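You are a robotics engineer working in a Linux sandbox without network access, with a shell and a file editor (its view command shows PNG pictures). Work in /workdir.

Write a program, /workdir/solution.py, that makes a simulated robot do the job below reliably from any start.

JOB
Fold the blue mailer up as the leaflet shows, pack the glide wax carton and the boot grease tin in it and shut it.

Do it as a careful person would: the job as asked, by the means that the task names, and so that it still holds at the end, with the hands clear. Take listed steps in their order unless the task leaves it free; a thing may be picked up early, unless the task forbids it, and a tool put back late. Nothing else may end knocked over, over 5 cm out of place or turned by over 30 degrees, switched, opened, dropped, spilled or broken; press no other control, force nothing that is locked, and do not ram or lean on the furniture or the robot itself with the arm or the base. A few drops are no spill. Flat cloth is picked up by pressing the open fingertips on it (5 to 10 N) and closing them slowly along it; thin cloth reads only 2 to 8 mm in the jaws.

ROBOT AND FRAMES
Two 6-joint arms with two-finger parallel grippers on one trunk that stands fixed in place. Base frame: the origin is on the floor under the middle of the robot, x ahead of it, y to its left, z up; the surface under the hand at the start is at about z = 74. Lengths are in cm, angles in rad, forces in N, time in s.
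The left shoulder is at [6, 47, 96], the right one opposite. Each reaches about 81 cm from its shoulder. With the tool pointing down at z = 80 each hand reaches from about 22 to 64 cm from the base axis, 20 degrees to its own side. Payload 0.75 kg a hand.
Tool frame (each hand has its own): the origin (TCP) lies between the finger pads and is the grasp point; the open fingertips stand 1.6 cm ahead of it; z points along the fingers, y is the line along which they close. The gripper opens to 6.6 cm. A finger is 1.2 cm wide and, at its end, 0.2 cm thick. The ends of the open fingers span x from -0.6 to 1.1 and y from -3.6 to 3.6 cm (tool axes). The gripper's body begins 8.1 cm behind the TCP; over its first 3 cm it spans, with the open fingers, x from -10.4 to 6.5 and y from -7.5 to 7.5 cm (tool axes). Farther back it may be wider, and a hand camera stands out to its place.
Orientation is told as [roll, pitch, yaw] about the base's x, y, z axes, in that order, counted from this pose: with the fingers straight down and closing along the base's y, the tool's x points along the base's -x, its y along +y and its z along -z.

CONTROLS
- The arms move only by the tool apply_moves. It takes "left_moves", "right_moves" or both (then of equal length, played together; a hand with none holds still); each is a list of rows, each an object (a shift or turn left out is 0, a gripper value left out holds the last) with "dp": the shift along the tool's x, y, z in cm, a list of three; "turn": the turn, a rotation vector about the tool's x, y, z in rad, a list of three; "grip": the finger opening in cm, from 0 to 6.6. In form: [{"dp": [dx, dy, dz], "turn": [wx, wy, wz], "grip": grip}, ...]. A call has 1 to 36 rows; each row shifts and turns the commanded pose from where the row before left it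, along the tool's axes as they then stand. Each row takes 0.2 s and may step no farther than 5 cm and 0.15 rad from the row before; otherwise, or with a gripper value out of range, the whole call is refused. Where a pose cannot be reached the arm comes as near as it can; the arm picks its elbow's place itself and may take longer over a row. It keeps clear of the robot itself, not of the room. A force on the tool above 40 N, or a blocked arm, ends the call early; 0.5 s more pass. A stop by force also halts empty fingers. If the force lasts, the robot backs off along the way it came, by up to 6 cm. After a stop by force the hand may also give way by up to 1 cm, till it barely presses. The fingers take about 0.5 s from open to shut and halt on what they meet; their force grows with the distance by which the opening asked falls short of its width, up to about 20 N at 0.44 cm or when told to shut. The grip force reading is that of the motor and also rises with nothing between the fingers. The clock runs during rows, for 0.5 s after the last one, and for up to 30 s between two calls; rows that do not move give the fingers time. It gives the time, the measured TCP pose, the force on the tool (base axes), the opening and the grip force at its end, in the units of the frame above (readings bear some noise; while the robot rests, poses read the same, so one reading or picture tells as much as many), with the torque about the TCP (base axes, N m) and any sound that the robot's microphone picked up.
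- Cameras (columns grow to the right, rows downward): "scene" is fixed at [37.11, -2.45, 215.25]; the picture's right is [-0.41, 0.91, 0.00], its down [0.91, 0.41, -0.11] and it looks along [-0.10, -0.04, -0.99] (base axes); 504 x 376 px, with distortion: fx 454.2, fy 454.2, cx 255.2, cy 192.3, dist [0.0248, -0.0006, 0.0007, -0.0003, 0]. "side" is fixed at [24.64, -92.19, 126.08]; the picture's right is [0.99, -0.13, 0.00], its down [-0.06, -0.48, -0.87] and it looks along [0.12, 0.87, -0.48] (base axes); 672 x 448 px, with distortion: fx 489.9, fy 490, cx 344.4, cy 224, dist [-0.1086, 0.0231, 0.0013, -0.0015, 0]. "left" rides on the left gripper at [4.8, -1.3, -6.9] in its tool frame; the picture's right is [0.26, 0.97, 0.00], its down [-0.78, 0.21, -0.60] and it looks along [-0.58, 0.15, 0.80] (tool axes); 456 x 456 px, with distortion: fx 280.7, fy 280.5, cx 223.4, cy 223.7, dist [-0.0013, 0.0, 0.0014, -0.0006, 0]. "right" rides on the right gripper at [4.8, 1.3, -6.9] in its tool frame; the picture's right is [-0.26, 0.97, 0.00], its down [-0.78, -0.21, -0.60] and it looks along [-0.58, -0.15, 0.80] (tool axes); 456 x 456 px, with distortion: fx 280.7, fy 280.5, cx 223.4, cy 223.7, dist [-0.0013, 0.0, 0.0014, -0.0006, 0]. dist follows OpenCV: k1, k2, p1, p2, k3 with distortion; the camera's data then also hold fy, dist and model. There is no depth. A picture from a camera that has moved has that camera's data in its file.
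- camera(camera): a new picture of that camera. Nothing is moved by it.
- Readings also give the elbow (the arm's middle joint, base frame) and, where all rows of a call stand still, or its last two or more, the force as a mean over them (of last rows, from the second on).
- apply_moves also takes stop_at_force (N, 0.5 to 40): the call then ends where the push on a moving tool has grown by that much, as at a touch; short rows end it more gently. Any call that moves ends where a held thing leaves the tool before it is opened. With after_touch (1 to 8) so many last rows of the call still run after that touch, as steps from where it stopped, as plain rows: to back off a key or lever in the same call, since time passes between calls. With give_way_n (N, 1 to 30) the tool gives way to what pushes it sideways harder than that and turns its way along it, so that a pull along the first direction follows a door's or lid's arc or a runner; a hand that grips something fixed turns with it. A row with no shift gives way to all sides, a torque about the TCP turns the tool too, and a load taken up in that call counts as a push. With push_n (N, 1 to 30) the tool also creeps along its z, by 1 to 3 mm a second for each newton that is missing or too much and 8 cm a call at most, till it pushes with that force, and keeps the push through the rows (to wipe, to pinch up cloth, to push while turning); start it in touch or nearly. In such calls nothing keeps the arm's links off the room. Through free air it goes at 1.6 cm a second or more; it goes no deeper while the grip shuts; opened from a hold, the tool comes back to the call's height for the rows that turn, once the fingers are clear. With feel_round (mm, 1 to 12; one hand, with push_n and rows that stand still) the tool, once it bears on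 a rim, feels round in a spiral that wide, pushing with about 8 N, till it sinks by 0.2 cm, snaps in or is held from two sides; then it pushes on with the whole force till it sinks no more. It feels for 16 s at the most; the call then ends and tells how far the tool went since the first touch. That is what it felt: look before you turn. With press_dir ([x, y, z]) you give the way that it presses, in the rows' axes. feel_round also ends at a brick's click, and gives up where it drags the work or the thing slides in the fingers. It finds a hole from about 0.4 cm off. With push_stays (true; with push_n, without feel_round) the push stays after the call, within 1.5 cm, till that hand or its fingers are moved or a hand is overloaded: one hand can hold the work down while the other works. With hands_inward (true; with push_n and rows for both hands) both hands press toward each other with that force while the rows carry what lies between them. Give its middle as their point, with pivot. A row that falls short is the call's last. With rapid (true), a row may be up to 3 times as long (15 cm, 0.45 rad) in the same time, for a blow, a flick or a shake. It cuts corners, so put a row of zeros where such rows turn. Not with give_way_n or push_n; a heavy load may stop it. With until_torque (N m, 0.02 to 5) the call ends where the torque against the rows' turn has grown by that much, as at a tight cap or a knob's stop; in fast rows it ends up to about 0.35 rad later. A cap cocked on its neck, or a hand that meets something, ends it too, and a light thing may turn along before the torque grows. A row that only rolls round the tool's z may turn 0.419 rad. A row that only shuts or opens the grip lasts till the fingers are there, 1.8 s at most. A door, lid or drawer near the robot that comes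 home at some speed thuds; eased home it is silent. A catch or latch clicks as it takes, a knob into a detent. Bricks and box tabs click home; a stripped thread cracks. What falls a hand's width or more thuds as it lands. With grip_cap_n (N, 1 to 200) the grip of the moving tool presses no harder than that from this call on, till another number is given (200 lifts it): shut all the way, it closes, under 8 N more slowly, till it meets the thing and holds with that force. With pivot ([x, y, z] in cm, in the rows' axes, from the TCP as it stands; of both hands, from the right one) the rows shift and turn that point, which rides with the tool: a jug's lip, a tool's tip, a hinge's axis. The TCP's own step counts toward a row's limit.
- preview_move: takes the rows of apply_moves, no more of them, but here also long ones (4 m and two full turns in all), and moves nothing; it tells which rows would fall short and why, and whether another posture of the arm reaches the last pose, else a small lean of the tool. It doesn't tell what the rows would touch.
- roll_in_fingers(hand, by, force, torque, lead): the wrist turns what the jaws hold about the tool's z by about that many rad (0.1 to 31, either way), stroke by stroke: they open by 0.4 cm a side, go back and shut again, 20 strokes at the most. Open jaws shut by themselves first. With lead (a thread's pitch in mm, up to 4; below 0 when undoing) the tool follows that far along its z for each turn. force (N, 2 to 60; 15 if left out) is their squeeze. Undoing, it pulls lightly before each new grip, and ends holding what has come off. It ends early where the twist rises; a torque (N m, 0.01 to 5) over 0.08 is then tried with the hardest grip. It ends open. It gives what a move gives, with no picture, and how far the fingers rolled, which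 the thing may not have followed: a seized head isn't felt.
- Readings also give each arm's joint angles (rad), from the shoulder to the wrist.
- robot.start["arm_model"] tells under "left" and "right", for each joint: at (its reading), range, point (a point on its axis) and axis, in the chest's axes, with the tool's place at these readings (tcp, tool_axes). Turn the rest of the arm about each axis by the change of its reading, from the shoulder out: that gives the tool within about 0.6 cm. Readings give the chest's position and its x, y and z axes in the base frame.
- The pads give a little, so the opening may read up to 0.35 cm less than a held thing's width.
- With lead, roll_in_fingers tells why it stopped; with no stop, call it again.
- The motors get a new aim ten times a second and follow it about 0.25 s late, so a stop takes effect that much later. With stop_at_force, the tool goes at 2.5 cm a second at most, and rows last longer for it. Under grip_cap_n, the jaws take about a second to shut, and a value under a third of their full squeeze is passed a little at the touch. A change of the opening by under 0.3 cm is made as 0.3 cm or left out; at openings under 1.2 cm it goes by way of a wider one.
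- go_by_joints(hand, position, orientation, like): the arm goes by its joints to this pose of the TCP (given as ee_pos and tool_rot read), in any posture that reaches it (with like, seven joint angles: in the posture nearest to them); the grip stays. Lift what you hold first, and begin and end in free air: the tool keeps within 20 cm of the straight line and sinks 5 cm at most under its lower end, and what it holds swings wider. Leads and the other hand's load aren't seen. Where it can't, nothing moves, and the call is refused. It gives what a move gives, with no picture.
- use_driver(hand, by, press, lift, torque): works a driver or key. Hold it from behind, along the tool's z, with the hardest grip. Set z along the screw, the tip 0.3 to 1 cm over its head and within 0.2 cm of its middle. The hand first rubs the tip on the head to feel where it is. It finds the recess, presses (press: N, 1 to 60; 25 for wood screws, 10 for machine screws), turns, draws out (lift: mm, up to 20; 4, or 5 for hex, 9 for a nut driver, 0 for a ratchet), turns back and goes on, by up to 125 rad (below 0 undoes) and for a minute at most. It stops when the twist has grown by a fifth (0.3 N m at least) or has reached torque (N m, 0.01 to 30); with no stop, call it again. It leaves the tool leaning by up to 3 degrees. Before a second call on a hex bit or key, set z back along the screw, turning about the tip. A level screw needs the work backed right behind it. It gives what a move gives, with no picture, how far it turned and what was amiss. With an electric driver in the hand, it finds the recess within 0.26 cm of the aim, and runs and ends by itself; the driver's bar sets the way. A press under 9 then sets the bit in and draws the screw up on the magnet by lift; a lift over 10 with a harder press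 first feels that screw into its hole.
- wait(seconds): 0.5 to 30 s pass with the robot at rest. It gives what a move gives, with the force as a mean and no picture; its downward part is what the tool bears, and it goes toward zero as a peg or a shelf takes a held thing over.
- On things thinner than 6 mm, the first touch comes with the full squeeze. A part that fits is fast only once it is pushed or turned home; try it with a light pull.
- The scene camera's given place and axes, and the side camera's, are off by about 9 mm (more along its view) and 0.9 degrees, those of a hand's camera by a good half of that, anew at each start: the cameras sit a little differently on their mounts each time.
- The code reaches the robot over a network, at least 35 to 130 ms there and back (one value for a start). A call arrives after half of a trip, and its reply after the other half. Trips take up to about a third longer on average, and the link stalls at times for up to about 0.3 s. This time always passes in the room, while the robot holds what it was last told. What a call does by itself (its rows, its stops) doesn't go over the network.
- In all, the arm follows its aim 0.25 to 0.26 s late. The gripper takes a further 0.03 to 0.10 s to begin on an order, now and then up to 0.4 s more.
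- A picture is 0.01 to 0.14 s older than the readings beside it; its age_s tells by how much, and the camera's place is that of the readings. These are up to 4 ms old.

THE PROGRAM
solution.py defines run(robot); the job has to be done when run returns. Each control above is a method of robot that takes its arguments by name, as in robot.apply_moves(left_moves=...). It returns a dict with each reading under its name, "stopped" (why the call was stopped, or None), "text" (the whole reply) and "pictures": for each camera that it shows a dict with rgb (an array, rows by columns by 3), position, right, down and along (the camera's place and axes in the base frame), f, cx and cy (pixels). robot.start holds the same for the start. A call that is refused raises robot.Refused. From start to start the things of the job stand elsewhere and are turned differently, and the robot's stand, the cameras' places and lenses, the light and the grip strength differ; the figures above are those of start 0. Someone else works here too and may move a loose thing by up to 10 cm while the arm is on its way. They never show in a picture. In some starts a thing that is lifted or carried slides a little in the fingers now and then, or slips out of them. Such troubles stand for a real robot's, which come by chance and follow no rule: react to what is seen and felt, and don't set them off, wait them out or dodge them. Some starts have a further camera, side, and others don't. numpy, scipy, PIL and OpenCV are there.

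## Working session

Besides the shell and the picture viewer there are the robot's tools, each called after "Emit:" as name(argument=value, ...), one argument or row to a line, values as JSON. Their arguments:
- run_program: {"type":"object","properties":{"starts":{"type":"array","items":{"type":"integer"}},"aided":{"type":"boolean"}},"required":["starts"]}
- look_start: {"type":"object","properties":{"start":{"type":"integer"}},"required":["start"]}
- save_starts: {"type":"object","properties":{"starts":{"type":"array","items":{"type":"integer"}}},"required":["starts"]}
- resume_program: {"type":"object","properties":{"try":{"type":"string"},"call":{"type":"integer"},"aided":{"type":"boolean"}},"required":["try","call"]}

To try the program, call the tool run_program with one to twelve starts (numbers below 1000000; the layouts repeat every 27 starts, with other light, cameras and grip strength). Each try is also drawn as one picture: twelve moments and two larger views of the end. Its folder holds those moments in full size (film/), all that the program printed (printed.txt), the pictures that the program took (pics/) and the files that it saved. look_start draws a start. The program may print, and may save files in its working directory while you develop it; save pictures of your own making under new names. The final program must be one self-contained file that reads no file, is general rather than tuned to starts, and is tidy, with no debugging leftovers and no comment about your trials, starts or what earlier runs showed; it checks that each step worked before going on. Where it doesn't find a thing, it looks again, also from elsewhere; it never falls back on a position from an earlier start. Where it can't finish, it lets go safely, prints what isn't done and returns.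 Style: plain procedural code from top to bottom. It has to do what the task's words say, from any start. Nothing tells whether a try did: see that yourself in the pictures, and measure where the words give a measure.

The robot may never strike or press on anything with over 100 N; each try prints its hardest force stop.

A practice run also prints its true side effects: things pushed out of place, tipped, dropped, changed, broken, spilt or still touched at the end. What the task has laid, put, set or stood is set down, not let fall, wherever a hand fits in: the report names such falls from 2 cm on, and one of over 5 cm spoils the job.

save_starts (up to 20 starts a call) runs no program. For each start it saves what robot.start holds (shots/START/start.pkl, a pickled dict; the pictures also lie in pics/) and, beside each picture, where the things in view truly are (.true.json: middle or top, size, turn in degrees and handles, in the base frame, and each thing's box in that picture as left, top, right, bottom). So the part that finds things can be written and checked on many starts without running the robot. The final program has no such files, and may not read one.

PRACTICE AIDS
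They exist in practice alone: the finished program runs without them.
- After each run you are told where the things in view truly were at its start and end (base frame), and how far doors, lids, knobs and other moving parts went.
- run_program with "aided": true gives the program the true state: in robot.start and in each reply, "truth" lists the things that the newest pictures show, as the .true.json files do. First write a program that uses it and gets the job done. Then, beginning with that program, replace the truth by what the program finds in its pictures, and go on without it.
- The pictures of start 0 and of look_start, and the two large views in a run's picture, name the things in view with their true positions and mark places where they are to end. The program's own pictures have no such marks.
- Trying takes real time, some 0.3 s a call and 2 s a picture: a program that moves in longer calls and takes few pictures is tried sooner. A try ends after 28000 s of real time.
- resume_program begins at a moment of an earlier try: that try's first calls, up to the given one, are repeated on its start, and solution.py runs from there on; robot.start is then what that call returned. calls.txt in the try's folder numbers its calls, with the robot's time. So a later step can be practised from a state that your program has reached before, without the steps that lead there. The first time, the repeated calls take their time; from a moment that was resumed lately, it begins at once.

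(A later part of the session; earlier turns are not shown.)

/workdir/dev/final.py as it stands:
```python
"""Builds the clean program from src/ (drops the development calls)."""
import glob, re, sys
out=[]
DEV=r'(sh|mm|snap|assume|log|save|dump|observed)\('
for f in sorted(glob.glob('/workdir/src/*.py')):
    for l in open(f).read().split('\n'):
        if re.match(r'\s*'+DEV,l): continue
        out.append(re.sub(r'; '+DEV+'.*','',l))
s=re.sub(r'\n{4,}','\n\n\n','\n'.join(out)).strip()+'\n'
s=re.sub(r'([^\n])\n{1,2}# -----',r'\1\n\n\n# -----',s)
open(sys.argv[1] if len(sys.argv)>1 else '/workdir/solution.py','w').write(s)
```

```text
truly, at the end (base frame, cm): blue mailer middle [34.3, 1.4, 74.1], turned -86.0 degrees; glide wax carton middle [34.4, 5.0, 75.2], turned 4.0 degrees; blue mailer inside top [34.7, 1.4, 74.3], turned -86.0 degrees; boot grease tin middle [35.2, -1.4, 75.2], turned -49.0 degrees; blue mailer left wall top middle [33.7, 10.4, 80.5], turned to 82.9 degrees (shut 90.0, open 0.0); blue mailer left outer wall middle [33.7, 10.7, 77.3], turned to 89.6 degrees (shut 90.0, open 0.0); blue mailer left back ear middle [36.8, 10.6, 77.1], turned to 89.5 degrees (shut 90.0, open 0.0); blue mailer left inner wall middle [33.7, 10.0, 77.4], turned to 96.3 degrees (shut 90.0, open 0.0); blue mailer left front ear middle [30.5, 10.1, 77.2], turned to 89.5 degrees (shut 90.0, open 0.0); blue mailer left lid wing middle [33.9, 9.0, 78.0], turned to 103.2 degrees (shut 90.0, open 0.0); blue mailer right wall top middle [35.0, -7.6, 80.5], turned to 85.4 degrees (shut 90.0, open 0.0); blue mailer right outer wall middle [35.0, -8.0, 77.3], turned to 89.6 degrees (shut 90.0, open 0.0); blue mailer right front ear middle [31.8, -7.9, 77.2], turned to 89.5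 degrees (shut 90.0, open 0.0); blue mailer right inner wall middle [34.9, -7.3, 77.4], turned to 93.9 degrees (shut 90.0, open 0.0); blue mailer right back ear middle [38.0, -7.4, 77.1], turned to 89.5 degrees (shut 90.0, open 0.0); blue mailer right lid wing middle [35.0, -6.3, 78.0], turned to 103.2 degrees (shut 90.0, open 0.0)
truly, parts that move: blue mailer left lid wing turns from 90 (shut) to 0 (open) degrees: 0 at the start, -1.1 to 172 on the way, 103.2 at the end; blue mailer right front ear turns from 90 (shut) to 0 (open) degrees: -0 at the start, -9.8 to 151.7 on the way, 89.5 at the end; blue mailer front wall turns from 90 (shut) to 0 (open) degrees: 0 at the start, 0 to 141.2 on the way, 89.2 at the end; blue mailer tuck flap turns from 90 (shut) to 0 (open) degrees: -0 at the start, -0 to 115.2 on the way, 88.4 at the end; blue mailer left back ear turns from 90 (shut) to 0 (open) degrees: 0 at the start, 0 to 156.7 on the way, 89.5 at the end; blue mailer lid turns from 90 (shut) to 0 (open) degrees: -0 at the start, -0.9 to 91.2 on the way, 91.2 at the end; blue mailer right outer wall turns from 90 (shut) to 0 (open) degrees: -0 at the start, -0 to 90.5 on the way, 89.6 at the end; blue mailer right wall top turns from 90 (shut) to 0 (open) degrees: 0 at the start, -0.1 to 98.1 on the way, 85.4 at the end

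start 111: the program ran to its end; ended at 1320 s after 673 calls; force stops 0; side effects: none; picture: runs/063_start111/film.png
truly, at the start (base frame, cm): blue mailer middle [28.6, -3.8, 74.1], turned -98.0 degrees; glide wax carton middle [33.1, 29.9, 74.9], turned -64.0 degrees; blue mailer inside top [29.0, -3.8, 74.3], turned -98.0 degrees; boot grease tin middle [48.2, -31.7, 74.9], turned -142.0 degrees; blue mailer right back ear middle [35.6, -16.3, 74.1], turned to 0.0 degrees (shut 90.0, open 0.0); blue mailer right lid wing middle [44.5, -16.5, 74.1], turned to 0.0 degrees (shut 90.0, open 0.0); blue mailer right outer wall middle [26.9, -16.1, 74.1], turned to -0.0 degrees (shut 90.0, open 0.0); blue mailer back wall middle [37.3, -4.9, 74.1], turned to -0.0 degrees (shut 90.0, open 0.0); blue mailer right wall top middle [26.5, -19.6, 74.1], turned to 0.0 degrees (shut 90.0, open 0.0); blue mailer lid middle [45.9, -6.1, 74.1], turned to -0.0 degrees (shut 90.0, open 0.0); blue mailer right inner wall middle [26.0, -23.0, 74.1], turned to 0.0 degrees (shut 90.0, open 0.0); blue mailer left wall top middle [30.7, 12.1, 74.1], turned to 0.0 degrees (shut 90.0, open 0.0); blue mailer left inner wall middle [31.2, 15.5, 74.1], turned to 0.0 degrees (shut 90.0, open 0.0); blue mailer left outer wall middle [30.2, 8.6, 74.1], turned to -0.0 degrees (shut 90.0, open 0.0); blue mailer tuck flap middle [54.1, -7.2, 74.1], turned to -0.0 degrees (shut 90.0, open 0.0); blue mailer left back ear middle [38.7, 6.5, 74.1], turned to 0.0 degrees (shut 90.0, open 0.0)
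truly, at the end (base frame, cm): blue mailer middle [35.2, 1.3, 74.1], turned -83.0 degrees; glide wax carton middle [35.5, 4.9, 75.2], turned -172.0 degrees; blue mailer inside top [35.6, 1.4, 74.3], turned -83.0 degrees; boot grease tin middle [36.4, -1.3, 75.2], turned -98.0 degrees; blue mailer left wall top middle [34.0, 10.3, 80.5], turned to 84.0 degrees (shut 90.0, open 0.0); blue mailer right wall top middle [36.4, -7.6, 80.5], turned to 84.6 degrees (shut 90.0, open 0.0); blue mailer left outer wall middle [34.0, 10.6, 77.3], turned to 89.6 degrees (shut 90.0, open 0.0); blue mailer left back ear middle [37.1, 10.7, 77.1], turned to 89.5 degrees (shut 90.0, open 0.0); blue mailer left inner wall middle [34.1, 9.9, 77.4], turned to 95.3 degrees (shut 90.0, open 0.0); blue mailer left front ear middle [30.9, 9.9, 77.2], turned to 89.5 degrees (shut 90.0, open 0.0); blue mailer left lid wing middle [34.3, 9.0, 78.0], turned to 103.2 degrees (shut 90.0, open 0.0); blue mailer right front ear middle [33.2, -8.0, 77.2], turned to 89.5 degrees (shut 90.0, open 0.0); blue mailer right outer wall middle [36.4, -7.9, 77.3], turned to 89.6 degrees (shut 90.0, open 0.0); blue mailer right inner wall middle [36.3, -7.2, 77.4], turned to 94.7 degrees (shut 90.0, open 0.0); blue mailer right lid wing middle [36.3, -6.3, 78.0], turned to 103.3 degrees (shut 90.0, open 0.0); blue mailer right back ear middle [39.4, -7.2, 77.1], turned to 89.5 degrees (shut 90.0, open 0.0)
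truly, parts that move: blue mailer right back ear turns from 90 (shut) to 0 (open) degrees: 0 at the start, 0 to 151.6 on the way, 89.5 at the end; blue mailer right lid wing turns from 90 (shut) to 0 (open) degrees: 0 at the start, 0 to 172 on the way, 103.3 at the end; blue mailer right outer wall turns from 90 (shut) to 0 (open) degrees: -0 at the start, -0 to 90.4 on the way, 89.6 at the end; blue mailer back wall turns from 90 (shut) to 0 (open) degrees: -0 at the start, -0 to 91.2 on the way, 91.2 at the end; blue mailer right wall top turns from 90 (shut) to 0 (open) degrees: 0 at the start, -0.1 to 98.7 on the way, 84.6 at the end; blue mailer lid turns from 90 (shut) to 0 (open) degrees: -0 at the start, -1.6 to 91.2 on the way, 91.2 at the end; blue mailer right inner wall turns from 90 (shut) to 0 (open) degrees: 0 at the start, -0.9 to 98.8 on the way, 94.7 at the end; blue mailer left wall top turns from 90 (shut) to 0 (open) degrees: 0 at the start, 0 to 99.4 on the way, 84 at the end

start 112: the program ran to its end; ended at 1423 s after 735 calls; force stops 0; side effects: none; picture: runs/063_start112/film.png
truly, at the start (base frame, cm): blue mailer middle [28.8, -8.7, 74.1], turned -66.0 degrees; glide wax carton middle [42.4, 24.1, 74.9], turned 115.0 degrees; blue mailer inside top [29.2, -8.5, 74.3], turned -66.0 degrees; boot grease tin middle [39.7, -47.4, 74.9], turned 108.0 degrees; blue mailer left back ear middle [32.1, 5.4, 74.1], turned to 0.0 degrees (shut 90.0, open 0.0); blue mailer back wall middle [36.9, -5.1, 74.1], turned to -0.0 degrees (shut 90.0, open 0.0); blue mailer left lid wing middle [40.5, 8.0, 74.1], turned to 0.0 degrees (shut 90.0, open 0.0); blue mailer lid middle [44.7, -1.6, 74.1], turned to -0.0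 degrees (shut 90.0, open 0.0); blue mailer left outer wall middle [23.7, 2.8, 74.1], turned to -0.0 degrees (shut 90.0, open 0.0); blue mailer left wall top middle [22.3, 6.0, 74.1], turned to 0.0 degrees (shut 90.0, open 0.0); blue mailer left inner wall middle [20.9, 9.1, 74.1], turned to 0.0 degrees (shut 90.0, open 0.0); blue mailer tuck flap middle [52.3, 1.8, 74.1], turned to -0.0 degrees (shut 90.0, open 0.0); blue mailer right back ear middle [41.4, -15.7, 74.1], turned to 0.0 degrees (shut 90.0, open 0.0); blue mailer right lid wing middle [49.0, -11.2, 74.1], turned to 0.0 degrees (shut 90.0, open 0.0); blue mailer left front ear middle [16.2, -1.7, 74.1], turned to -0.0 degrees (shut 90.0, open 0.0); blue mailer right wall top middle [35.3, -23.3, 74.1], turned to 0.0 degrees (shut 90.0, open 0.0)
truly, at the end (base frame, cm): blue mailer middle [36.1, 0.8, 74.1], turned -87.0 degrees; glide wax carton middle [36.2, 4.6, 75.2], turned 4.0 degrees; blue mailer inside top [36.5, 0.9, 74.3], turned -87.0 degrees; boot grease tin middle [37.1, -1.8, 75.2], turned -166.0 degrees; blue mailer left wall top middle [35.7, 9.9, 80.5], turned to 82.7 degrees (shut 90.0, open 0.0); blue mailer left outer wall middle [35.7, 10.2, 77.3], turned to 89.6 degrees (shut 90.0, open 0.0); blue mailer right wall top middle [36.6, -8.2, 80.5], turned to 84.8 degrees (shut 90.0, open 0.0); blue mailer left front ear middle [32.6, 9.7, 77.2], turned to 89.5 degrees (shut 90.0, open 0.0); blue mailer left inner wall middle [35.7, 9.5, 77.4], turned to 96.6 degrees (shut 90.0, open 0.0); blue mailer left back ear middle [38.8, 10.0, 77.1], turned to 89.5 degrees (shut 90.0, open 0.0); blue mailer left lid wing middle [35.9, 8.5, 78.0], turned to 103.2 degrees (shut 90.0, open 0.0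); blue mailer right outer wall middle [36.6, -8.5, 77.3], turned to 89.6 degrees (shut 90.0, open 0.0); blue mailer right front ear middle [33.4, -8.3, 77.2], turned to 89.5 degrees (shut 90.0, open 0.0); blue mailer right inner wall middle [36.5, -7.8, 77.4], turned to 94.5 degrees (shut 90.0, open 0.0); blue mailer right back ear middle [39.6, -8.0, 77.1], turned to 89.5 degrees (shut 90.0, open 0.0); blue mailer right lid wing middle [36.6, -6.8, 78.0], turned to 103.2 degrees (shut 90.0, open 0.0)
truly, parts that move: blue mailer left back ear turns from 90 (shut) to 0 (open) degrees: 0 at the start, 0 to 168.9 on the way, 89.5 at the end; blue mailer back wall turns from 90 (shut) to 0 (open) degrees: -0 at the start, -0 to 91.1 on the way, 91.1 at the end; blue mailer left lid wing turns from 90 (shut) to 0 (open) degrees: 0 at the start, -0.5 to 172 on the way, 103.2 at the end; blue mailer lid turns from 90 (shut) to 0 (open) degrees: -0 at the start, -1.8 to 91.4 on the way, 91.3 at the end; blue mailer left outer wall turns from 90 (shut) to 0 (open) degrees: -0 at the start, -0.2 to 90.4 on the way, 89.6 at the end; blue mailer left wall top turns from 90 (shut) to 0 (open) degrees: 0 at the start, 0 to 99.3 on the way, 82.7 at the end; blue mailer left inner wall turns from 90 (shut) to 0 (open) degrees: 0 at the start, 0 to 99.3 on the way, 96.6 at the end; blue mailer tuck flap turns from 90 (shut) to 0 (open) degrees: -0 at the start, -0.1 to 115.2 on the way, 88.2 at the end

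start 113: the program ran to its end; ended at 1309 s after 641 calls; force stops 0; side effects: none; picture: runs/063_start113/film.png
truly, at the start (base frame, cm): blue mailer middle [34.7, -2.7, 74.1], turned -87.0 degrees; glide wax carton middle [32.6, 30.7, 74.9], turned 160.0 degrees; blue mailer inside top [35.1, -2.7, 74.3], turned -87.0 degrees; boot grease tin middle [45.3, -34.6, 74.9], turned 22.0 degrees; blue mailer right inner wall middle [35.8, -22.1, 74.1], turned to 0.0 degrees (shut 90.0, open 0.0); blue mailer right wall top middle [35.6, -18.7, 74.1], turned to 0.0 degrees (shut 90.0, open 0.0); blue mailer right outer wall middle [35.4, -15.2, 74.1], turned to -0.0 degrees (shut 90.0, open 0.0); blue mailer left outer wall middle [33.9, 9.8, 74.1], turned to -0.0 degrees (shut 90.0, open 0.0); blue mailer left wall top middle [33.7, 13.2, 74.1], turned to 0.0 degrees (shut 90.0, open 0.0); blue mailer right back ear middle [44.0, -13.7, 74.1], turned to 0.0 degrees (shut 90.0, open 0.0); blue mailer left inner wall middle [33.5, 16.7, 74.1], turned to 0.0 degrees (shut 90.0, open 0.0); blue mailer right front ear middle [26.7, -14.7, 74.1], turned to -0.0 degrees (shut 90.0, open 0.0); blue mailer left back ear middle [42.6, 9.2, 74.1], turned to 0.0 degrees (shut 90.0, open 0.0); blue mailer left front ear middle [25.3, 8.3, 74.1], turned to -0.0 degrees (shut 90.0, open 0.0); blue mailer back wall middle [43.5, -2.2, 74.1], turned to -0.0 degrees (shut 90.0, open 0.0); blue mailer front wall middle [25.9, -3.2, 74.1], turned to 0.0 degrees (shut 90.0, open 0.0)
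truly, at the end (base frame, cm): blue mailer middle [32.6, 0.9, 74.1], turned -84.0 degrees; glide wax carton middle [32.8, 4.5, 75.2], turned 5.0 degrees; blue mailer inside top [33.0, 1.0, 74.3], turned -84.0 degrees; boot grease tin middle [33.4, -1.9, 75.2], turned 66.0 degrees; blue mailer left wall top middle [31.6, 9.9, 80.5], turned to 82.4 degrees (shut 90.0, open 0.0); blue mailer left outer wall middle [31.6, 10.2, 77.3], turned to 89.6 degrees (shut 90.0, open 0.0); blue mailer left back ear middle [34.7, 10.2, 77.1], turned to 89.5 degrees (shut 90.0, open 0.0); blue mailer right wall top middle [33.5, -8.0, 80.5], turned to 84.7 degrees (shut 90.0, open 0.0); blue mailer left inner wall middle [31.7, 9.5, 77.4], turned to 96.9 degrees (shut 90.0, open 0.0); blue mailer left front ear middle [28.5, 9.6, 77.2], turned to 89.5 degrees (shut 90.0, open 0.0); blue mailer left lid wing middle [31.9, 8.6, 78.0], turned to 103.2 degrees (shut 90.0, open 0.0); blue mailer right outer wall middle [33.6, -8.4, 77.3], turned to 89.6 degrees (shut 90.0, open 0.0); blue mailer right front ear middle [30.4, -8.4, 77.2], turned to 89.5 degrees (shut 90.0, open 0.0); blue mailer right inner wall middle [33.5, -7.7, 77.4], turned to 94.6 degrees (shut 90.0, open 0.0); blue mailer right back ear middle [36.6, -7.7, 77.1], turned to 89.5 degrees (shut 90.0, open 0.0); blue mailer right lid wing middle [33.5, -6.7, 78.0], turned to 103.2 degrees (shut 90.0, open 0.0)
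truly, parts that move: blue mailer right inner wall turns from 90 (shut) to 0 (open) degrees: 0 at the start, 0 to 99.3 on the way, 94.6 at the end; blue mailer right wall top turns from 90 (shut) to 0 (open) degrees: 0 at the start, 0 to 98.2 on the way, 84.7 at the end; blue mailer right outer wall turns from 90 (shut) to 0 (open) degrees: -0 at the start, -0 to 90.3 on the way, 89.6 at the end; blue mailer left outer wall turns from 90 (shut) to 0 (open) degrees: -0 at the start, -0.1 to 90.4 on the way, 89.6 at the end; blue mailer left wall top turns from 90 (shut) to 0 (open) degrees: 0 at the start, 0 to 99.2 on the way, 82.4 at the end; blue mailer right back ear turns from 90 (shut) to 0 (open) degrees: 0 at the start, 0 to 151.8 on the way, 89.5 at the end; blue mailer left inner wall turns from 90 (shut) to 0 (open) degrees: 0 at the start, 0 to 108.1 on the way, 96.9 at the end; blue mailer right front ear turns from 90 (shut) to 0 (open) degrees: -0 at the start, -11.5 to 145.4 on the way, 89.5 at the end

start 114: the program ran to its end; ended at 1446 s after 736 calls; force stops 0; side effects: none; picture: runs/063_start114/film.png
truly, at the start (base frame, cm): blue mailer middle [28.4, -14.1, 74.1], turned -60.0 degrees; glide wax carton middle [57.3, 23.0, 74.9], turned 116.0 degrees; blue mailer inside top [28.8, -13.9, 74.3], turned -60.0 degrees; boot grease tin middle [37.0, -44.0, 74.9], turned 176.0 degrees; blue mailer left lid wing middle [38.2, 3.8, 74.1], turned to 0.0 degrees (shut 90.0, open 0.0); blue mailer left back ear middle [30.1, 0.2, 74.1], turned to 0.0 degrees (shut 90.0, open 0.0); blue mailer right inner wall middle [38.2, -30.8, 74.1], turned to 0.0 degrees (shut 90.0, open 0.0); blue mailer right wall top middle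 [36.5, -27.9, 74.1], turned to 0.0 degrees (shut 90.0, open 0.0); blue mailer lid middle [43.5, -5.3, 74.1], turned to -0.0 degrees (shut 90.0, open 0.0); blue mailer right outer wall middle [34.7, -24.9, 74.1], turned to -0.0 degrees (shut 90.0, open 0.0); blue mailer back wall middle [36.0, -9.6, 74.1], turned to -0.0 degrees (shut 90.0, open 0.0); blue mailer right front ear middle [26.7, -28.4, 74.1], turned to -0.0 degrees (shut 90.0, open 0.0); blue mailer left outer wall middle [22.1, -3.3, 74.1], turned to -0.0 degrees (shut 90.0, open 0.0); blue mailer left wall top middle [20.3, -0.3, 74.1], turned to 0.0 degrees (shut 90.0, open 0.0); blue mailer tuck flap middle [50.6, -1.1, 74.1], turned to -0.0 degrees (shut 90.0, open 0.0); blue mailer left inner wall middle [18.6, 2.7, 74.1], turned to 0.0 degrees (shut 90.0, open 0.0)
truly, at the end (base frame, cm): blue mailer middle [35.0, 0.8, 74.1], turned -85.0 degrees; glide wax carton middle [35.4, 4.3, 75.2], turned 5.0 degrees; blue mailer inside top [35.4, 0.8, 74.3], turned -85.0 degrees; boot grease tin middle [35.2, -1.8, 75.2], turned -116.0 degrees; blue mailer left wall top middle [34.2, 9.8, 80.5], turned to 82.3 degrees (shut 90.0, open 0.0); blue mailer left outer wall middle [34.2, 10.1, 77.3], turned to 89.6 degrees (shut 90.0, open 0.0); blue mailer right wall top middle [35.8, -8.2, 80.5], turned to 85.1 degrees (shut 90.0, open 0.0); blue mailer left back ear middle [37.3, 10.0, 77.1], turned to 89.5 degrees (shut 90.0, open 0.0); blue mailer left inner wall middle [34.2, 9.4, 77.4], turned to 97.0 degrees (shut 90.0, open 0.0); blue mailer left front ear middle [31.0, 9.5, 77.2], turned to 89.5 degrees (shut 90.0, open 0.0); blue mailer left lid wing middle [34.4, 8.4, 78.0], turned to 103.2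 degrees (shut 90.0, open 0.0); blue mailer right front ear middle [32.6, -8.5, 77.2], turned to 89.5 degrees (shut 90.0, open 0.0); blue mailer right outer wall middle [35.8, -8.5, 77.3], turned to 89.6 degrees (shut 90.0, open 0.0); blue mailer right inner wall middle [35.8, -7.8, 77.4], turned to 94.3 degrees (shut 90.0, open 0.0); blue mailer right lid wing middle [35.8, -6.9, 78.0], turned to 103.2 degrees (shut 90.0, open 0.0); blue mailer right back ear middle [38.9, -7.9, 77.1], turned to 89.5 degrees (shut 90.0, open 0.0)
truly, parts that move: blue mailer left lid wing turns from 90 (shut) to 0 (open) degrees: 0 at the start, -1.2 to 172 on the way, 103.2 at the end; blue mailer left back ear turns from 90 (shut) to 0 (open) degrees: 0 at the start, 0 to 156.5 on the way, 89.5 at the end; blue mailer right inner wall turns from 90 (shut) to 0 (open) degrees: 0 at the start, 0 to 110 on the way, 94.3 at the end; blue mailer right wall top turns from 90 (shut) to 0 (open) degrees: 0 at the start, -0.1 to 98.9 on the way, 85.1 at the end; blue mailer lid turns from 90 (shut) to 0 (open) degrees: -0 at the start, -3.1 to 91.2 on the way, 91.2 at the end; blue mailer right outer wall turns from 90 (shut) to 0 (open) degrees: -0 at the start, -0.6 to 90.4 on the way, 89.6 at the end; blue mailer back wall turns from 90 (shut) to 0 (open) degrees: -0 at the start, -0 to 91.2 on the way, 91.2 at the end; blue mailer right front ear turns from 90 (shut) to 0 (open) degrees: -0 at the start, -12.5 to 148.6 on the way, 89.5 at the end

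start 115: the program ran to its end; ended at 1257 s after 641 calls; force stops 0; side effects: none; picture: runs/063_start115/film.png
truly, at the start (base frame, cm): blue mailer middle [28.9, -1.3, 74.1], turned -107.0 degrees; glide wax carton middle [33.5, 30.8, 74.9], turned 96.0 degrees; blue mailer inside top [29.3, -1.4, 74.3], turned -107.0 degrees; boot grease tin middle [42.6, -38.5, 74.9], turned -160.0 degrees; blue mailer left inner wall middle [34.7, 17.3, 74.1], turned to 0.0 degrees (shut 90.0, open 0.0); blue mailer left wall top middle [33.6, 14.0, 74.1], turned to 0.0 degrees (shut 90.0, open 0.0); blue mailer left outer wall middle [32.6, 10.7, 74.1], turned to -0.0 degrees (shut 90.0, open 0.0); blue mailer left back ear middle [40.6, 7.1, 74.1], turned to 0.0 degrees (shut 90.0, open 0.0); blue mailer left front ear middle [24.0, 12.3, 74.1], turned to -0.0 degrees (shut 90.0, open 0.0); blue mailer left lid wing middle [48.7, 3.6, 74.1], turned to 0.0 degrees (shut 90.0, open 0.0); blue mailer right back ear middle [33.7, -14.8, 74.1], turned to 0.0 degrees (shut 90.0, open 0.0); blue mailer back wall middle [37.3, -3.9, 74.1], turned to -0.0 degrees (shut 90.0, open 0.0); blue mailer right outer wall middle [25.2, -13.2, 74.1], turned to -0.0 degrees (shut 90.0, open 0.0); blue mailer right wall top middle [24.1, -16.5, 74.1], turned to 0.0 degrees (shut 90.0, open 0.0); blue mailer right inner wall middle [23.1, -19.8, 74.1], turned to 0.0 degrees (shut 90.0, open 0.0); blue mailer right lid wing middle [42.5, -16.5, 74.1], turned to 0.0 degrees (shut 90.0, open 0.0)
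truly, at the end (base frame, cm): blue mailer middle [34.0, 1.4, 74.1], turned -86.0 degrees; glide wax carton middle [34.3, 5.0, 75.2], turned 7.0 degrees; blue mailer inside top [34.4, 1.4, 74.3], turned -86.0 degrees; boot grease tin middle [34.7, -1.3, 75.2], turned -117.0 degrees; blue mailer left wall top middle [33.3, 10.4, 80.5], turned to 83.6 degrees (shut 90.0, open 0.0); blue mailer left outer wall middle [33.3, 10.7, 77.3], turned to 89.6 degrees (shut 90.0, open 0.0); blue mailer left back ear middle [36.4, 10.6, 77.1], turned to 89.5 degrees (shut 90.0, open 0.0); blue mailer left inner wall middle [33.3, 10.0, 77.4], turned to 95.7 degrees (shut 90.0, open 0.0); blue mailer left front ear middle [30.1, 10.1, 77.2], turned to 89.5 degrees (shut 90.0, open 0.0); blue mailer left lid wing middle [33.5, 9.0, 78.0], turned to 103.2 degrees (shut 90.0, open 0.0); blue mailer right wall top middle [34.7, -7.6, 80.5], turned to 84.5 degrees (shut 90.0, open 0.0); blue mailer right outer wall middle [34.7, -8.0, 77.3], turned to 89.6 degrees (shut 90.0, open 0.0); blue mailer right front ear middle [31.5, -7.9, 77.2], turned to 89.5 degrees (shut 90.0, open 0.0); blue mailer right inner wall middle [34.6, -7.2, 77.4], turned to 94.8 degrees (shut 90.0, open 0.0); blue mailer right back ear middle [37.7, -7.4, 77.1], turned to 89.5 degrees (shut 90.0, open 0.0); blue mailer right lid wing middle [34.7, -6.3, 78.0], turned to 103.2 degrees (shut 90.0, open 0.0)
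truly, parts that move: blue mailer left inner wall turns from 90 (shut) to 0 (open) degrees: 0 at the start, 0 to 99.1 on the way, 95.7 at the end; blue mailer left wall top turns from 90 (shut) to 0 (open) degrees: 0 at the start, 0 to 99.4 on the way, 83.6 at the end; blue mailer left outer wall turns from 90 (shut) to 0 (open) degrees: -0 at the start, -0 to 90.4 on the way, 89.6 at the end; blue mailer left back ear turns from 90 (shut) to 0 (open) degrees: 0 at the start, 0 to 153.9 on the way, 89.5 at the end; blue mailer left front ear turns from 90 (shut) to 0 (open) degrees: -0 at the start, -12.9 to 144.7 on the way, 89.5 at the end; blue mailer left lid wing turns from 90 (shut) to 0 (open) degrees: 0 at the start, 0 to 172 on the way, 103.2 at the end; blue mailer right back ear turns from 90 (shut) to 0 (open) degrees: 0 at the start, 0 to 153.6 on the way, 89.5 at the end; blue mailer back wall turns from 90 (shut) to 0 (open) degrees: -0 at the start, -0 to 91.2 on the way, 91.1 at the end

start 116: the program ran to its end; ended at 1337 s after 658 calls; force stops 0; side effects: none; picture: runs/063_start116/film.png
truly, at the start (base frame, cm): blue mailer middle [33.9, -4.4, 74.1], turned -108.0 degrees; glide wax carton middle [35.9, 27.5, 74.9], turned 83.0 degrees; blue mailer inside top [34.3, -4.5, 74.3], turned -108.0 degrees; boot grease tin middle [43.9, -29.7, 74.9], turned -32.0 degrees; blue mailer left outer wall middle [37.7, 7.5, 74.1], turned to -0.0 degrees (shut 90.0, open 0.0); blue mailer left front ear middle [29.2, 9.2, 74.1], turned to -0.0 degrees (shut 90.0, open 0.0); blue mailer left wall top middle [38.8, 10.8, 74.1], turned to 0.0 degrees (shut 90.0, open 0.0); blue mailer left inner wall middle [39.9,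 14.1, 74.1], turned to 0.0 degrees (shut 90.0, open 0.0); blue mailer right back ear middle [38.6, -18.0, 74.1], turned to 0.0 degrees (shut 90.0, open 0.0); blue mailer right wall top middle [29.0, -19.6, 74.1], turned to 0.0 degrees (shut 90.0, open 0.0); blue mailer right outer wall middle [30.1, -16.3, 74.1], turned to -0.0 degrees (shut 90.0, open 0.0); blue mailer right inner wall middle [28.0, -22.9, 74.1], turned to 0.0 degrees (shut 90.0, open 0.0); blue mailer left back ear middle [45.7, 3.9, 74.1], turned to 0.0 degrees (shut 90.0, open 0.0); blue mailer front wall middle [25.6, -1.7, 74.1], turned to 0.0 degrees (shut 90.0, open 0.0); blue mailer right lid wing middle [47.3, -19.8, 74.1], turned to 0.0 degrees (shut 90.0, open 0.0); blue mailer back wall middle [42.3, -7.1, 74.1], turned to -0.0 degrees (shut 90.0, open 0.0)
truly, at the end (base frame, cm): blue mailer middle [33.8, 1.4, 74.1], turned -87.0 degrees; glide wax carton middle [33.8, 5.3, 75.2], turned 4.0 degrees; blue mailer inside top [34.2, 1.4, 74.3], turned -87.0 degrees; boot grease tin middle [34.3, -1.2, 75.2], turned 9.0 degrees; blue mailer left wall top middle [33.4, 10.4, 80.5], turned to 84.5 degrees (shut 90.0, open 0.0); blue mailer left outer wall middle [33.4, 10.8, 77.3], turned to 89.6 degrees (shut 90.0, open 0.0); blue mailer left inner wall middle [33.4, 10.0, 77.4], turned to 94.8 degrees (shut 90.0, open 0.0); blue mailer left back ear middle [36.5, 10.6, 77.1], turned to 89.5 degrees (shut 90.0, open 0.0); blue mailer left front ear middle [30.2, 10.3, 77.2], turned to 89.5 degrees (shut 90.0, open 0.0); blue mailer right wall top middle [34.2, -7.6, 80.5], turned to 85.6 degrees (shut 90.0, open 0.0); blue mailer left lid wing middle [33.6, 9.1, 78.0], turned to 103.3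 degrees (shut 90.0, open 0.0); blue mailer right outer wall middle [34.3, -7.9, 77.3], turned to 89.6 degrees (shut 90.0, open 0.0); blue mailer right front ear middle [31.1, -7.7, 77.2], turned to 89.5 degrees (shut 90.0, open 0.0); blue mailer right inner wall middle [34.2, -7.2, 77.4], turned to 93.7 degrees (shut 90.0, open 0.0); blue mailer right back ear middle [37.3, -7.4, 77.1], turned to 89.5 degrees (shut 90.0, open 0.0); blue mailer right lid wing middle [34.3, -6.2, 78.0], turned to 103.3 degrees (shut 90.0, open 0.0)
truly, parts that move: blue mailer left outer wall turns from 90 (shut) to 0 (open) degrees: -0 at the start, -0 to 90.4 on the way, 89.6 at the end; blue mailer left front ear turns from 90 (shut) to 0 (open) degrees: -0 at the start, -13.2 to 145 on the way, 89.5 at the end; blue mailer left wall top turns from 90 (shut) to 0 (open) degrees: 0 at the start, 0 to 99.4 on the way, 84.5 at the end; blue mailer left inner wall turns from 90 (shut) to 0 (open) degrees: 0 at the start, 0 to 98.9 on the way, 94.8 at the end; blue mailer right back ear turns from 90 (shut) to 0 (open) degrees: 0 at the start, 0 to 156.5 on the way, 89.5 at the end; blue mailer right wall top turns from 90 (shut) to 0 (open) degrees: 0 at the start, -0.1 to 99.1 on the way, 85.6 at the end; blue mailer right outer wall turns from 90 (shut) to 0 (open) degrees: -0 at the start, -0 to 90.4 on the way, 89.6 at the end; blue mailer right inner wall turns from 90 (shut) to 0 (open) degrees: 0 at the start, 0 to 105.5 on the way, 93.7 at the end
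```

```bash
cd /workdir; cp -r src old/src_063; cat dev/batch.py | head -30; python3 dev/batch.py 063 | cut -c1-220; grep -h "inbox" runs/063_start99/log.txt; for r in runs/063_*; do echo -n "$r "; grep -E "^[0-9]+ (eased|upright|face|firm) " $r/log.txt | head -5 | awk '{o=$2; for(i=9;i<=NF;i++) if($i ~ /^(F|B|riw|rwt)=/) o=o" "$i; printf "%s | ", o} END{print ""}'; done
```

```text
import sys,glob,re
for d in sorted(glob.glob('/workdir/runs/%s_*'%sys.argv[1])):
    L=open(d+'/log.txt').read().split('\n'); ev=[]; step=''
    cnt={}
    for l in L:
        w=l.split()
        if len(w)<2: continue
        if w[1]=='==': step=w[2]
        if w[1]=='SAVED' and w[2]=='right': step='lock_left'
        cnt[step,w[1]]=cnt.get((step,w[1]),0)+1
        if w[1]=='STOP': ev.append('%s STOP(%s)'%(w[0],' '.join(w[2:])[:38]))
        if w[1]=='TROUBLE': ev.append(l)
        if w[1]=='obs':
            m=re.search(r'ag=(\d+)/(\d+) d=(\S+),(\S+),(\S+)',l)
            if m:
                a,b,x,y,t=map(float,m.groups()); bad=[q for q in w if q[0]=='!' and abs(eval(q.split('=')[1].replace('/','-')))>7]
                if a<200 or b>0.3*a or max(abs(x),abs(y))>0.7 or abs(t)>2.5 or bad: ev.append('%s obs %d/%d d=%.1f,%.1f,%.0f %s'%(w[0],a,b,x,y,t,' '.join(bad)))
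    keys=[('clear_table','picked'),('clear_table','dragged'),('raise_walls','ease'),('raise_walls','top'),('raise_walls','wall'),('fold_ears','ear'),('fold_ears','top'),('fold_ears','wall'),('lock_sides','rolled'),('lock_sides','low'),('lock_left','rolled'),('lock_left','low'),('pack_things','picked'),('fold_lid','twisted'),('fold_lid','folded'),('shut_mailer','press')]
    caps=['%d'%sum(v for (s,k),v in cnt.items() if s==st and k.startswith('press')) for st in ('lock_sides','lock_left')]
    last=(['']+[l for l in L if ' obs ' in l])[-1]
    print(d.split('start')[1],' '.join('%s%d'%(k[:4],cnt.get((s,k),0)) for s,k in keys),'pr',*caps,'|',*re.findall(r' (L=\S+|T=\S+)',last))
    for e in ev: print('     ',e)
100 pick2 drag4 ease1 top1 wall1 ear2 top1 wall4 roll1 low1 roll1 low1 pick2 twis2 fold2 pres1 pr 0 0 | L=90 T=93
      263 obs 511/90 d=-1.1,-0.1,0 
110 pick2 drag4 ease1 top2 wall1 ear2 top1 wall3 roll1 low1 roll1 low1 pick2 twis2 fold2 pres1 pr 0 0 | L=90 T=88
      270 obs 562/78 d=-1.1,-0.2,-1 
111 pick1 drag2 ease1 top1 wall1 ear2 top1 wall4 roll1 low1 roll1 low1 pick2 twis2 fold2 pres1 pr 0 0 | L=95 T=81
      212 obs 537/105 d=-1.0,0.1,-0 
112 pick3 drag2 ease2 top1 wall1 ear2 top2 wall3 roll1 low1 roll1 low1 pick2 twis2 fold2 pres1 pr 0 0 | L=89 T=88
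      271 obs 531/89 d=-1.1,0.1,-0 
      715 obs 390/8 d=-0.1,0.2,-0 !rlw=116/104
113 pick1 drag2 ease1 top1 wall1 ear2 top1 wall3 roll1 low1 roll1 low1 pick2 twis2 fold2 pres1 pr 0 0 | L=90 T=87
      212 obs 536/99 d=-1.2,0.0,-0 
114 pick2 drag4 ease1 top1 wall1 ear3 top1 wall3 roll1 low1 roll1 low1 pick2 twis2 fold2 pres1 pr 2 0 | L=88 T=95
      273 obs 546/70 d=-0.9,-0.3,0 
115 pick1 drag2 ease1 top1 wall1 ear2 top1 wall3 roll1 low1 roll1 low1 pick2 twis2 fold2 pres1 pr 0 0 | L=90 T=94
      203 obs 547/66 d=-1.3,-0.0,0 
116 pick1 drag4 ease1 top1 wall1 ear2 top1 wall3 roll1 low1 roll1 low1 pick2 twis2 fold2 pres1 pr 0 0 | L=88 T=89
      229 obs 550/76 d=-1.4,0.0,-0 
514 pick2 drag2 ease1 top1 wall1 ear2 top1 wall3 roll1 low1 roll1 low1 pick3 twis2 fold2 pres1 pr 0 0 | L=88 T=91
      240 obs 566/86 d=-1.3,-0.1,-0 
82 pick2 drag2 ease1 top1 wall1 ear2 top1 wall3 roll1 low1 roll1 low1 pick2 twis2 fold2 pres1 pr 2 0 | L=89 T=84
      235 obs 576/86 d=-1.1,-0.1,1 
85 pick2 drag2 ease1 top1 wall1 ear2 top1 wall3 roll1 low1 roll1 low1 pick2 twis2 fold2 pres1 pr 0 0 | L=89 T=88
      235 obs 553/84 d=-1.1,-0.0,-0 
99 pick2 drag4 ease1 top1 wall1 ear2 top1 wall3 roll1 low1 roll1 low1 pick2 twis2 fold2 pres1 pr 0 0 | L=88 T=88
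      268 obs 482/87 d=-1.1,-0.1,0 
553 inbox l [0,0] 35 [33.2,3.5,75.2]
593 inbox r [0,0] 22 [33.7,-3,75.2]
runs/063_start100 eased B=88 F=85 | upright B=87 F=85? riw=3 rwt=3 | face B=87 F=85? riw=10 rwt=93 | face B=86 F=91 riw=12 rwt=98 | firm B=87 F=88 riw=97 rwt=83 | 
runs/063_start110 eased B=87 F=84 | upright B=87 F=84? riw=3 rwt=4 | face B=87 F=84? riw=11 rwt=86 | face B=86 F=85 riw=15 rwt=95 | firm B=88 F=88 riw=97 rwt=84 | 
runs/063_start111 eased B=88 F=85 | upright B=88 F=85? riw=3 rwt=3 | face B=88 F=85? riw=11 rwt=92 | face B=87 F=90 riw=17 rwt=98 | firm B=88 F=88 riw=98 rwt=83 | 
runs/063_start112 eased B=88 F=85 riw=1 rwt=3? | upright B=87 F=85? riw=3 rwt=4 | face B=87 F=85? riw=10 rwt=94 | face B=87 F=91 riw=15 rwt=98 | firm B=89 F=88 riw=98 rwt=82 | 
runs/063_start113 eased B=88 F=85 riw=1 rwt=2? | upright B=87 F=85? riw=3 rwt=4 | face B=87 F=85? riw=11 rwt=88 | face B=86 F=86 riw=12 rwt=98 | firm B=87 F=88 riw=98 rwt=82 | 
runs/063_start114 eased B=88 F=85 rwt=3? | upright B=87 F=85? riw=3 rwt=4 | face B=87 F=85? riw=11 rwt=94 | face B=86 F=86 riw=15 rwt=98 | firm B=88 F=88 riw=99 rwt=82 | 
runs/063_start115 eased B=88 F=85 rwt=2? | upright B=88 F=85? riw=3 rwt=4 | face B=88 F=85? riw=11 rwt=94 | face B=88 F=91 riw=18 rwt=98 | firm B=89 F=88 riw=98 rwt=82 | 
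runs/063_start116 eased B=88 F=85 riw=1 rwt=2? | upright B=87 F=85? riw=3 rwt=4 | face B=86 F=85? riw=11 rwt=95 | face B=86 F=86 riw=13 rwt=97 | firm B=88 F=88 riw=98 rwt=82 | 
runs/063_start514 eased B=87 F=85 rwt=2? | upright B=86 F=85? riw=3 rwt=4 | face B=86 F=85? riw=10 rwt=91 | face B=86 F=86 riw=12 rwt=98 | firm B=88 F=88 riw=98 rwt=82 | 
runs/063_start82 eased B=88 F=85 rwt=3? | upright B=87 F=85? riw=3 rwt=4 | face B=87 F=85? riw=10 rwt=93 | face B=86 F=86 riw=14 rwt=97 | firm B=86 F=88 riw=99 rwt=82 | 
runs/063_start85 eased B=88 F=85 riw=1 rwt=3? | upright B=87 F=85? riw=3 rwt=4 | face B=87 F=85? riw=12 rwt=93 | face B=87 F=91 riw=16 rwt=98 | firm B=89 F=88 riw=98 rwt=82 | 
runs/063_start99 eased B=88 F=84 rwt=2? | upright B=87 F=84? riw=3 rwt=4 | face B=87 F=84? riw=12 rwt=93 | face B=87 F=91 riw=13 rwt=98 | firm B=88 F=88 riw=98 rwt=82 | 
```

View /workdir/runs/063_start99/film.png

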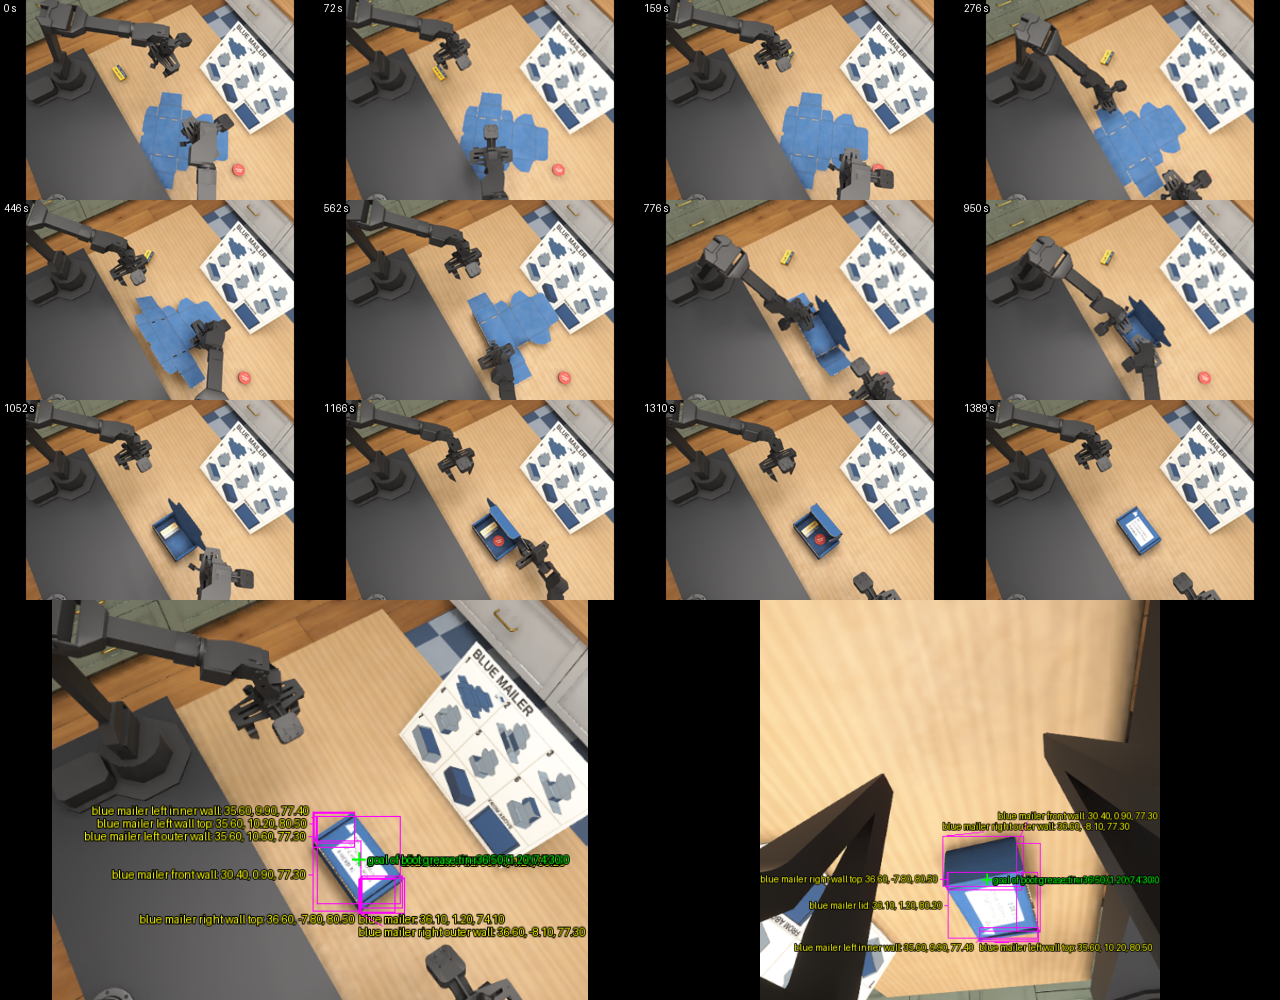

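```bash
cd /workdir && python3 dev/final.py /tmp/clean.py && wc /tmp/clean.py && awk 'length>130{print FILENAME": "FNR": "length}' /tmp/clean.py | wc -l; awk 'length>130{print FNR": "$0}' /tmp/clean.py | cut -c1-230; python3 -m pyflakes /tmp/clean.py 2>&1 | head; python3 - <<'E'
import ast,re
s=open('/tmp/clean.py').read(); t=ast.parse(s)
names=[n.name for n in t.body if isinstance(n,ast.FunctionDef)]
print('unused', [n for n in names if len(re.findall(r'\b'+n+r'\b',s))<2])
print('nodoc', [n.name for n in t.body if isinstance(n,ast.FunctionDef) and not ast.get_docstring(n)])
for f in t.body:
    if isinstance(f,ast.FunctionDef):
        st={n.id for n in ast.walk(f) if isinstance(n,ast.Name) and isinstance(n.ctx,ast.Store)}|{a.arg for n in ast.walk(f) if isinstance(n,ast.arguments) for a in n.args}
        ld={n.id for n in ast.walk(f) if isinstance(n,ast.Name) and isinstance(n.ctx,ast.Load)}
        if st-ld-{'_'}: print(f.name, st-ld-{'_'})
E
```

```text
 1790 10770 76350 /tmp/clean.py
14
332: HALF = [(-11.95, 1.0), (-11.95, 9.0), (-11.65, 9.0), (-11.65, 11.9), (-10.3, 14.2), (-6.4, 14.2), (-5.7, 14.2), (-5.7, 15.63), (-5.4, 15.63), (-5.15, 22.45), (5.15, 22.45), (5.4, 15.63), (5.7, 15.63), (5.7, 14.2), (6.4, 14.2)
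415:     """Fit both arms and the blank's place to the camera poses seen against the blank; gives the place and the hands of the sights that agree."""
572:     found = steps[8 + k] + np.clip(0.25 * (trio[:, 2] - trio[:, 0]) / (np.abs(2 * trio[:, 1] - trio[:, 0] - trio[:, 2]) + 1e-3), -0.5, 0.5)
841:     go(h, *[moved(here(h), length * (inward * (1 - np.cos(a)) + EZ * np.sin(a))) for a in np.radians(sweep(4, angle, 4))], step=0.15)
942:                          for x, y, z in [(-10.8, 2.1, -8.8), (-6, 2.1, -8.8), (-2.8, 7.5, -7.4), (2.8, 7.5, -7.4), (6.6, 2.5, -7)]])
992:             mask = cv2.fillConvexPoly(np.zeros(image.shape, np.uint8), np.int32(16 * outline_of(corners, view, place)), 1, shift=4)
995:     tried = [np.r_[at + [a, b], yaw] for a in (-1, 0, 1) for b in (-1, 0, 1) for yaw in (np.arange(-1.5, 1.6, 0.2) if turns else [0])]
1000:     """The place nearby at which the thing's outline runs along the sharpest edges, which glare does not hide as it does colour."""
1285:         return stance(h, spot(name, 8.5, s * (9 + w), 0, **{name: a}), np.interp(a, [50, 90], [48, 30]), wall / 4, grip=3, finger=1)
1376:     return stance(h, point, 12 if roll > 0 else 26, 90 - wall - dict(S['angles'], **changed).get('rock', 0) - lag, roll, grip, deep=1.64 if roll > 0 else 3)
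1652:     """Fold the flap under with the fingers, lower the lid until the flap is behind the front wall, and leave one finger on the lid."""
1656:         return stance(h, spot('flap', 26.3, SIDE[h] * 2, -off, flap=a), np.interp(first, [0, 45], [30, 5]), first - 34, 90, np.interp(a, [60, 110], [5.4, 4.4]), -1)
1764: STEPS = [(get_ready, 'finding the blank'), (clear_table, 'lining the blank up'), (raise_walls, 'raising the front and back walls'),
1765:          (fold_ears, 'folding the ears in'), (lock_sides, 'rolling the side walls'), (pack_things, 'packing the carton and the tin'),
python3.13: No module named pyflakes
unused ['aim', 'run']
nodoc ['unit', 'turn_of', 'about', 'from_rpy', 'set_up', 'take_reply', 'read_pose', 'joints', 'ramp', 'hand_camera', 'shifted', 'project', 'sample', 'flat_outline', 'blank_axes', 'to_world', 'to_blank', 'moved', 'here', 'go', 'set_grip', 'pause', 'sweep', 'stand_by', 'let_go', 'thing_corners', 'outline_of', 'bearing', 'holds', 'by_box', 'lined_up', 'bend_back_ear', 'bend_front_ear', 'fix_front_wall', 'lock_side', 'hold_lid', 'on_flap', 'ease_off_wing', 'on_lid', 'press_lid', 'shut_lid', 'get_ready', 'clear_table', 'raise_walls', 'fold_ears', 'lock_sides', 'pack_things', 'fold_lid', 'shut_mailer', 'run']
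posture {'s'}
slide_to {'part'}
drag_blank {'part'}
shut_side {'s'}
```

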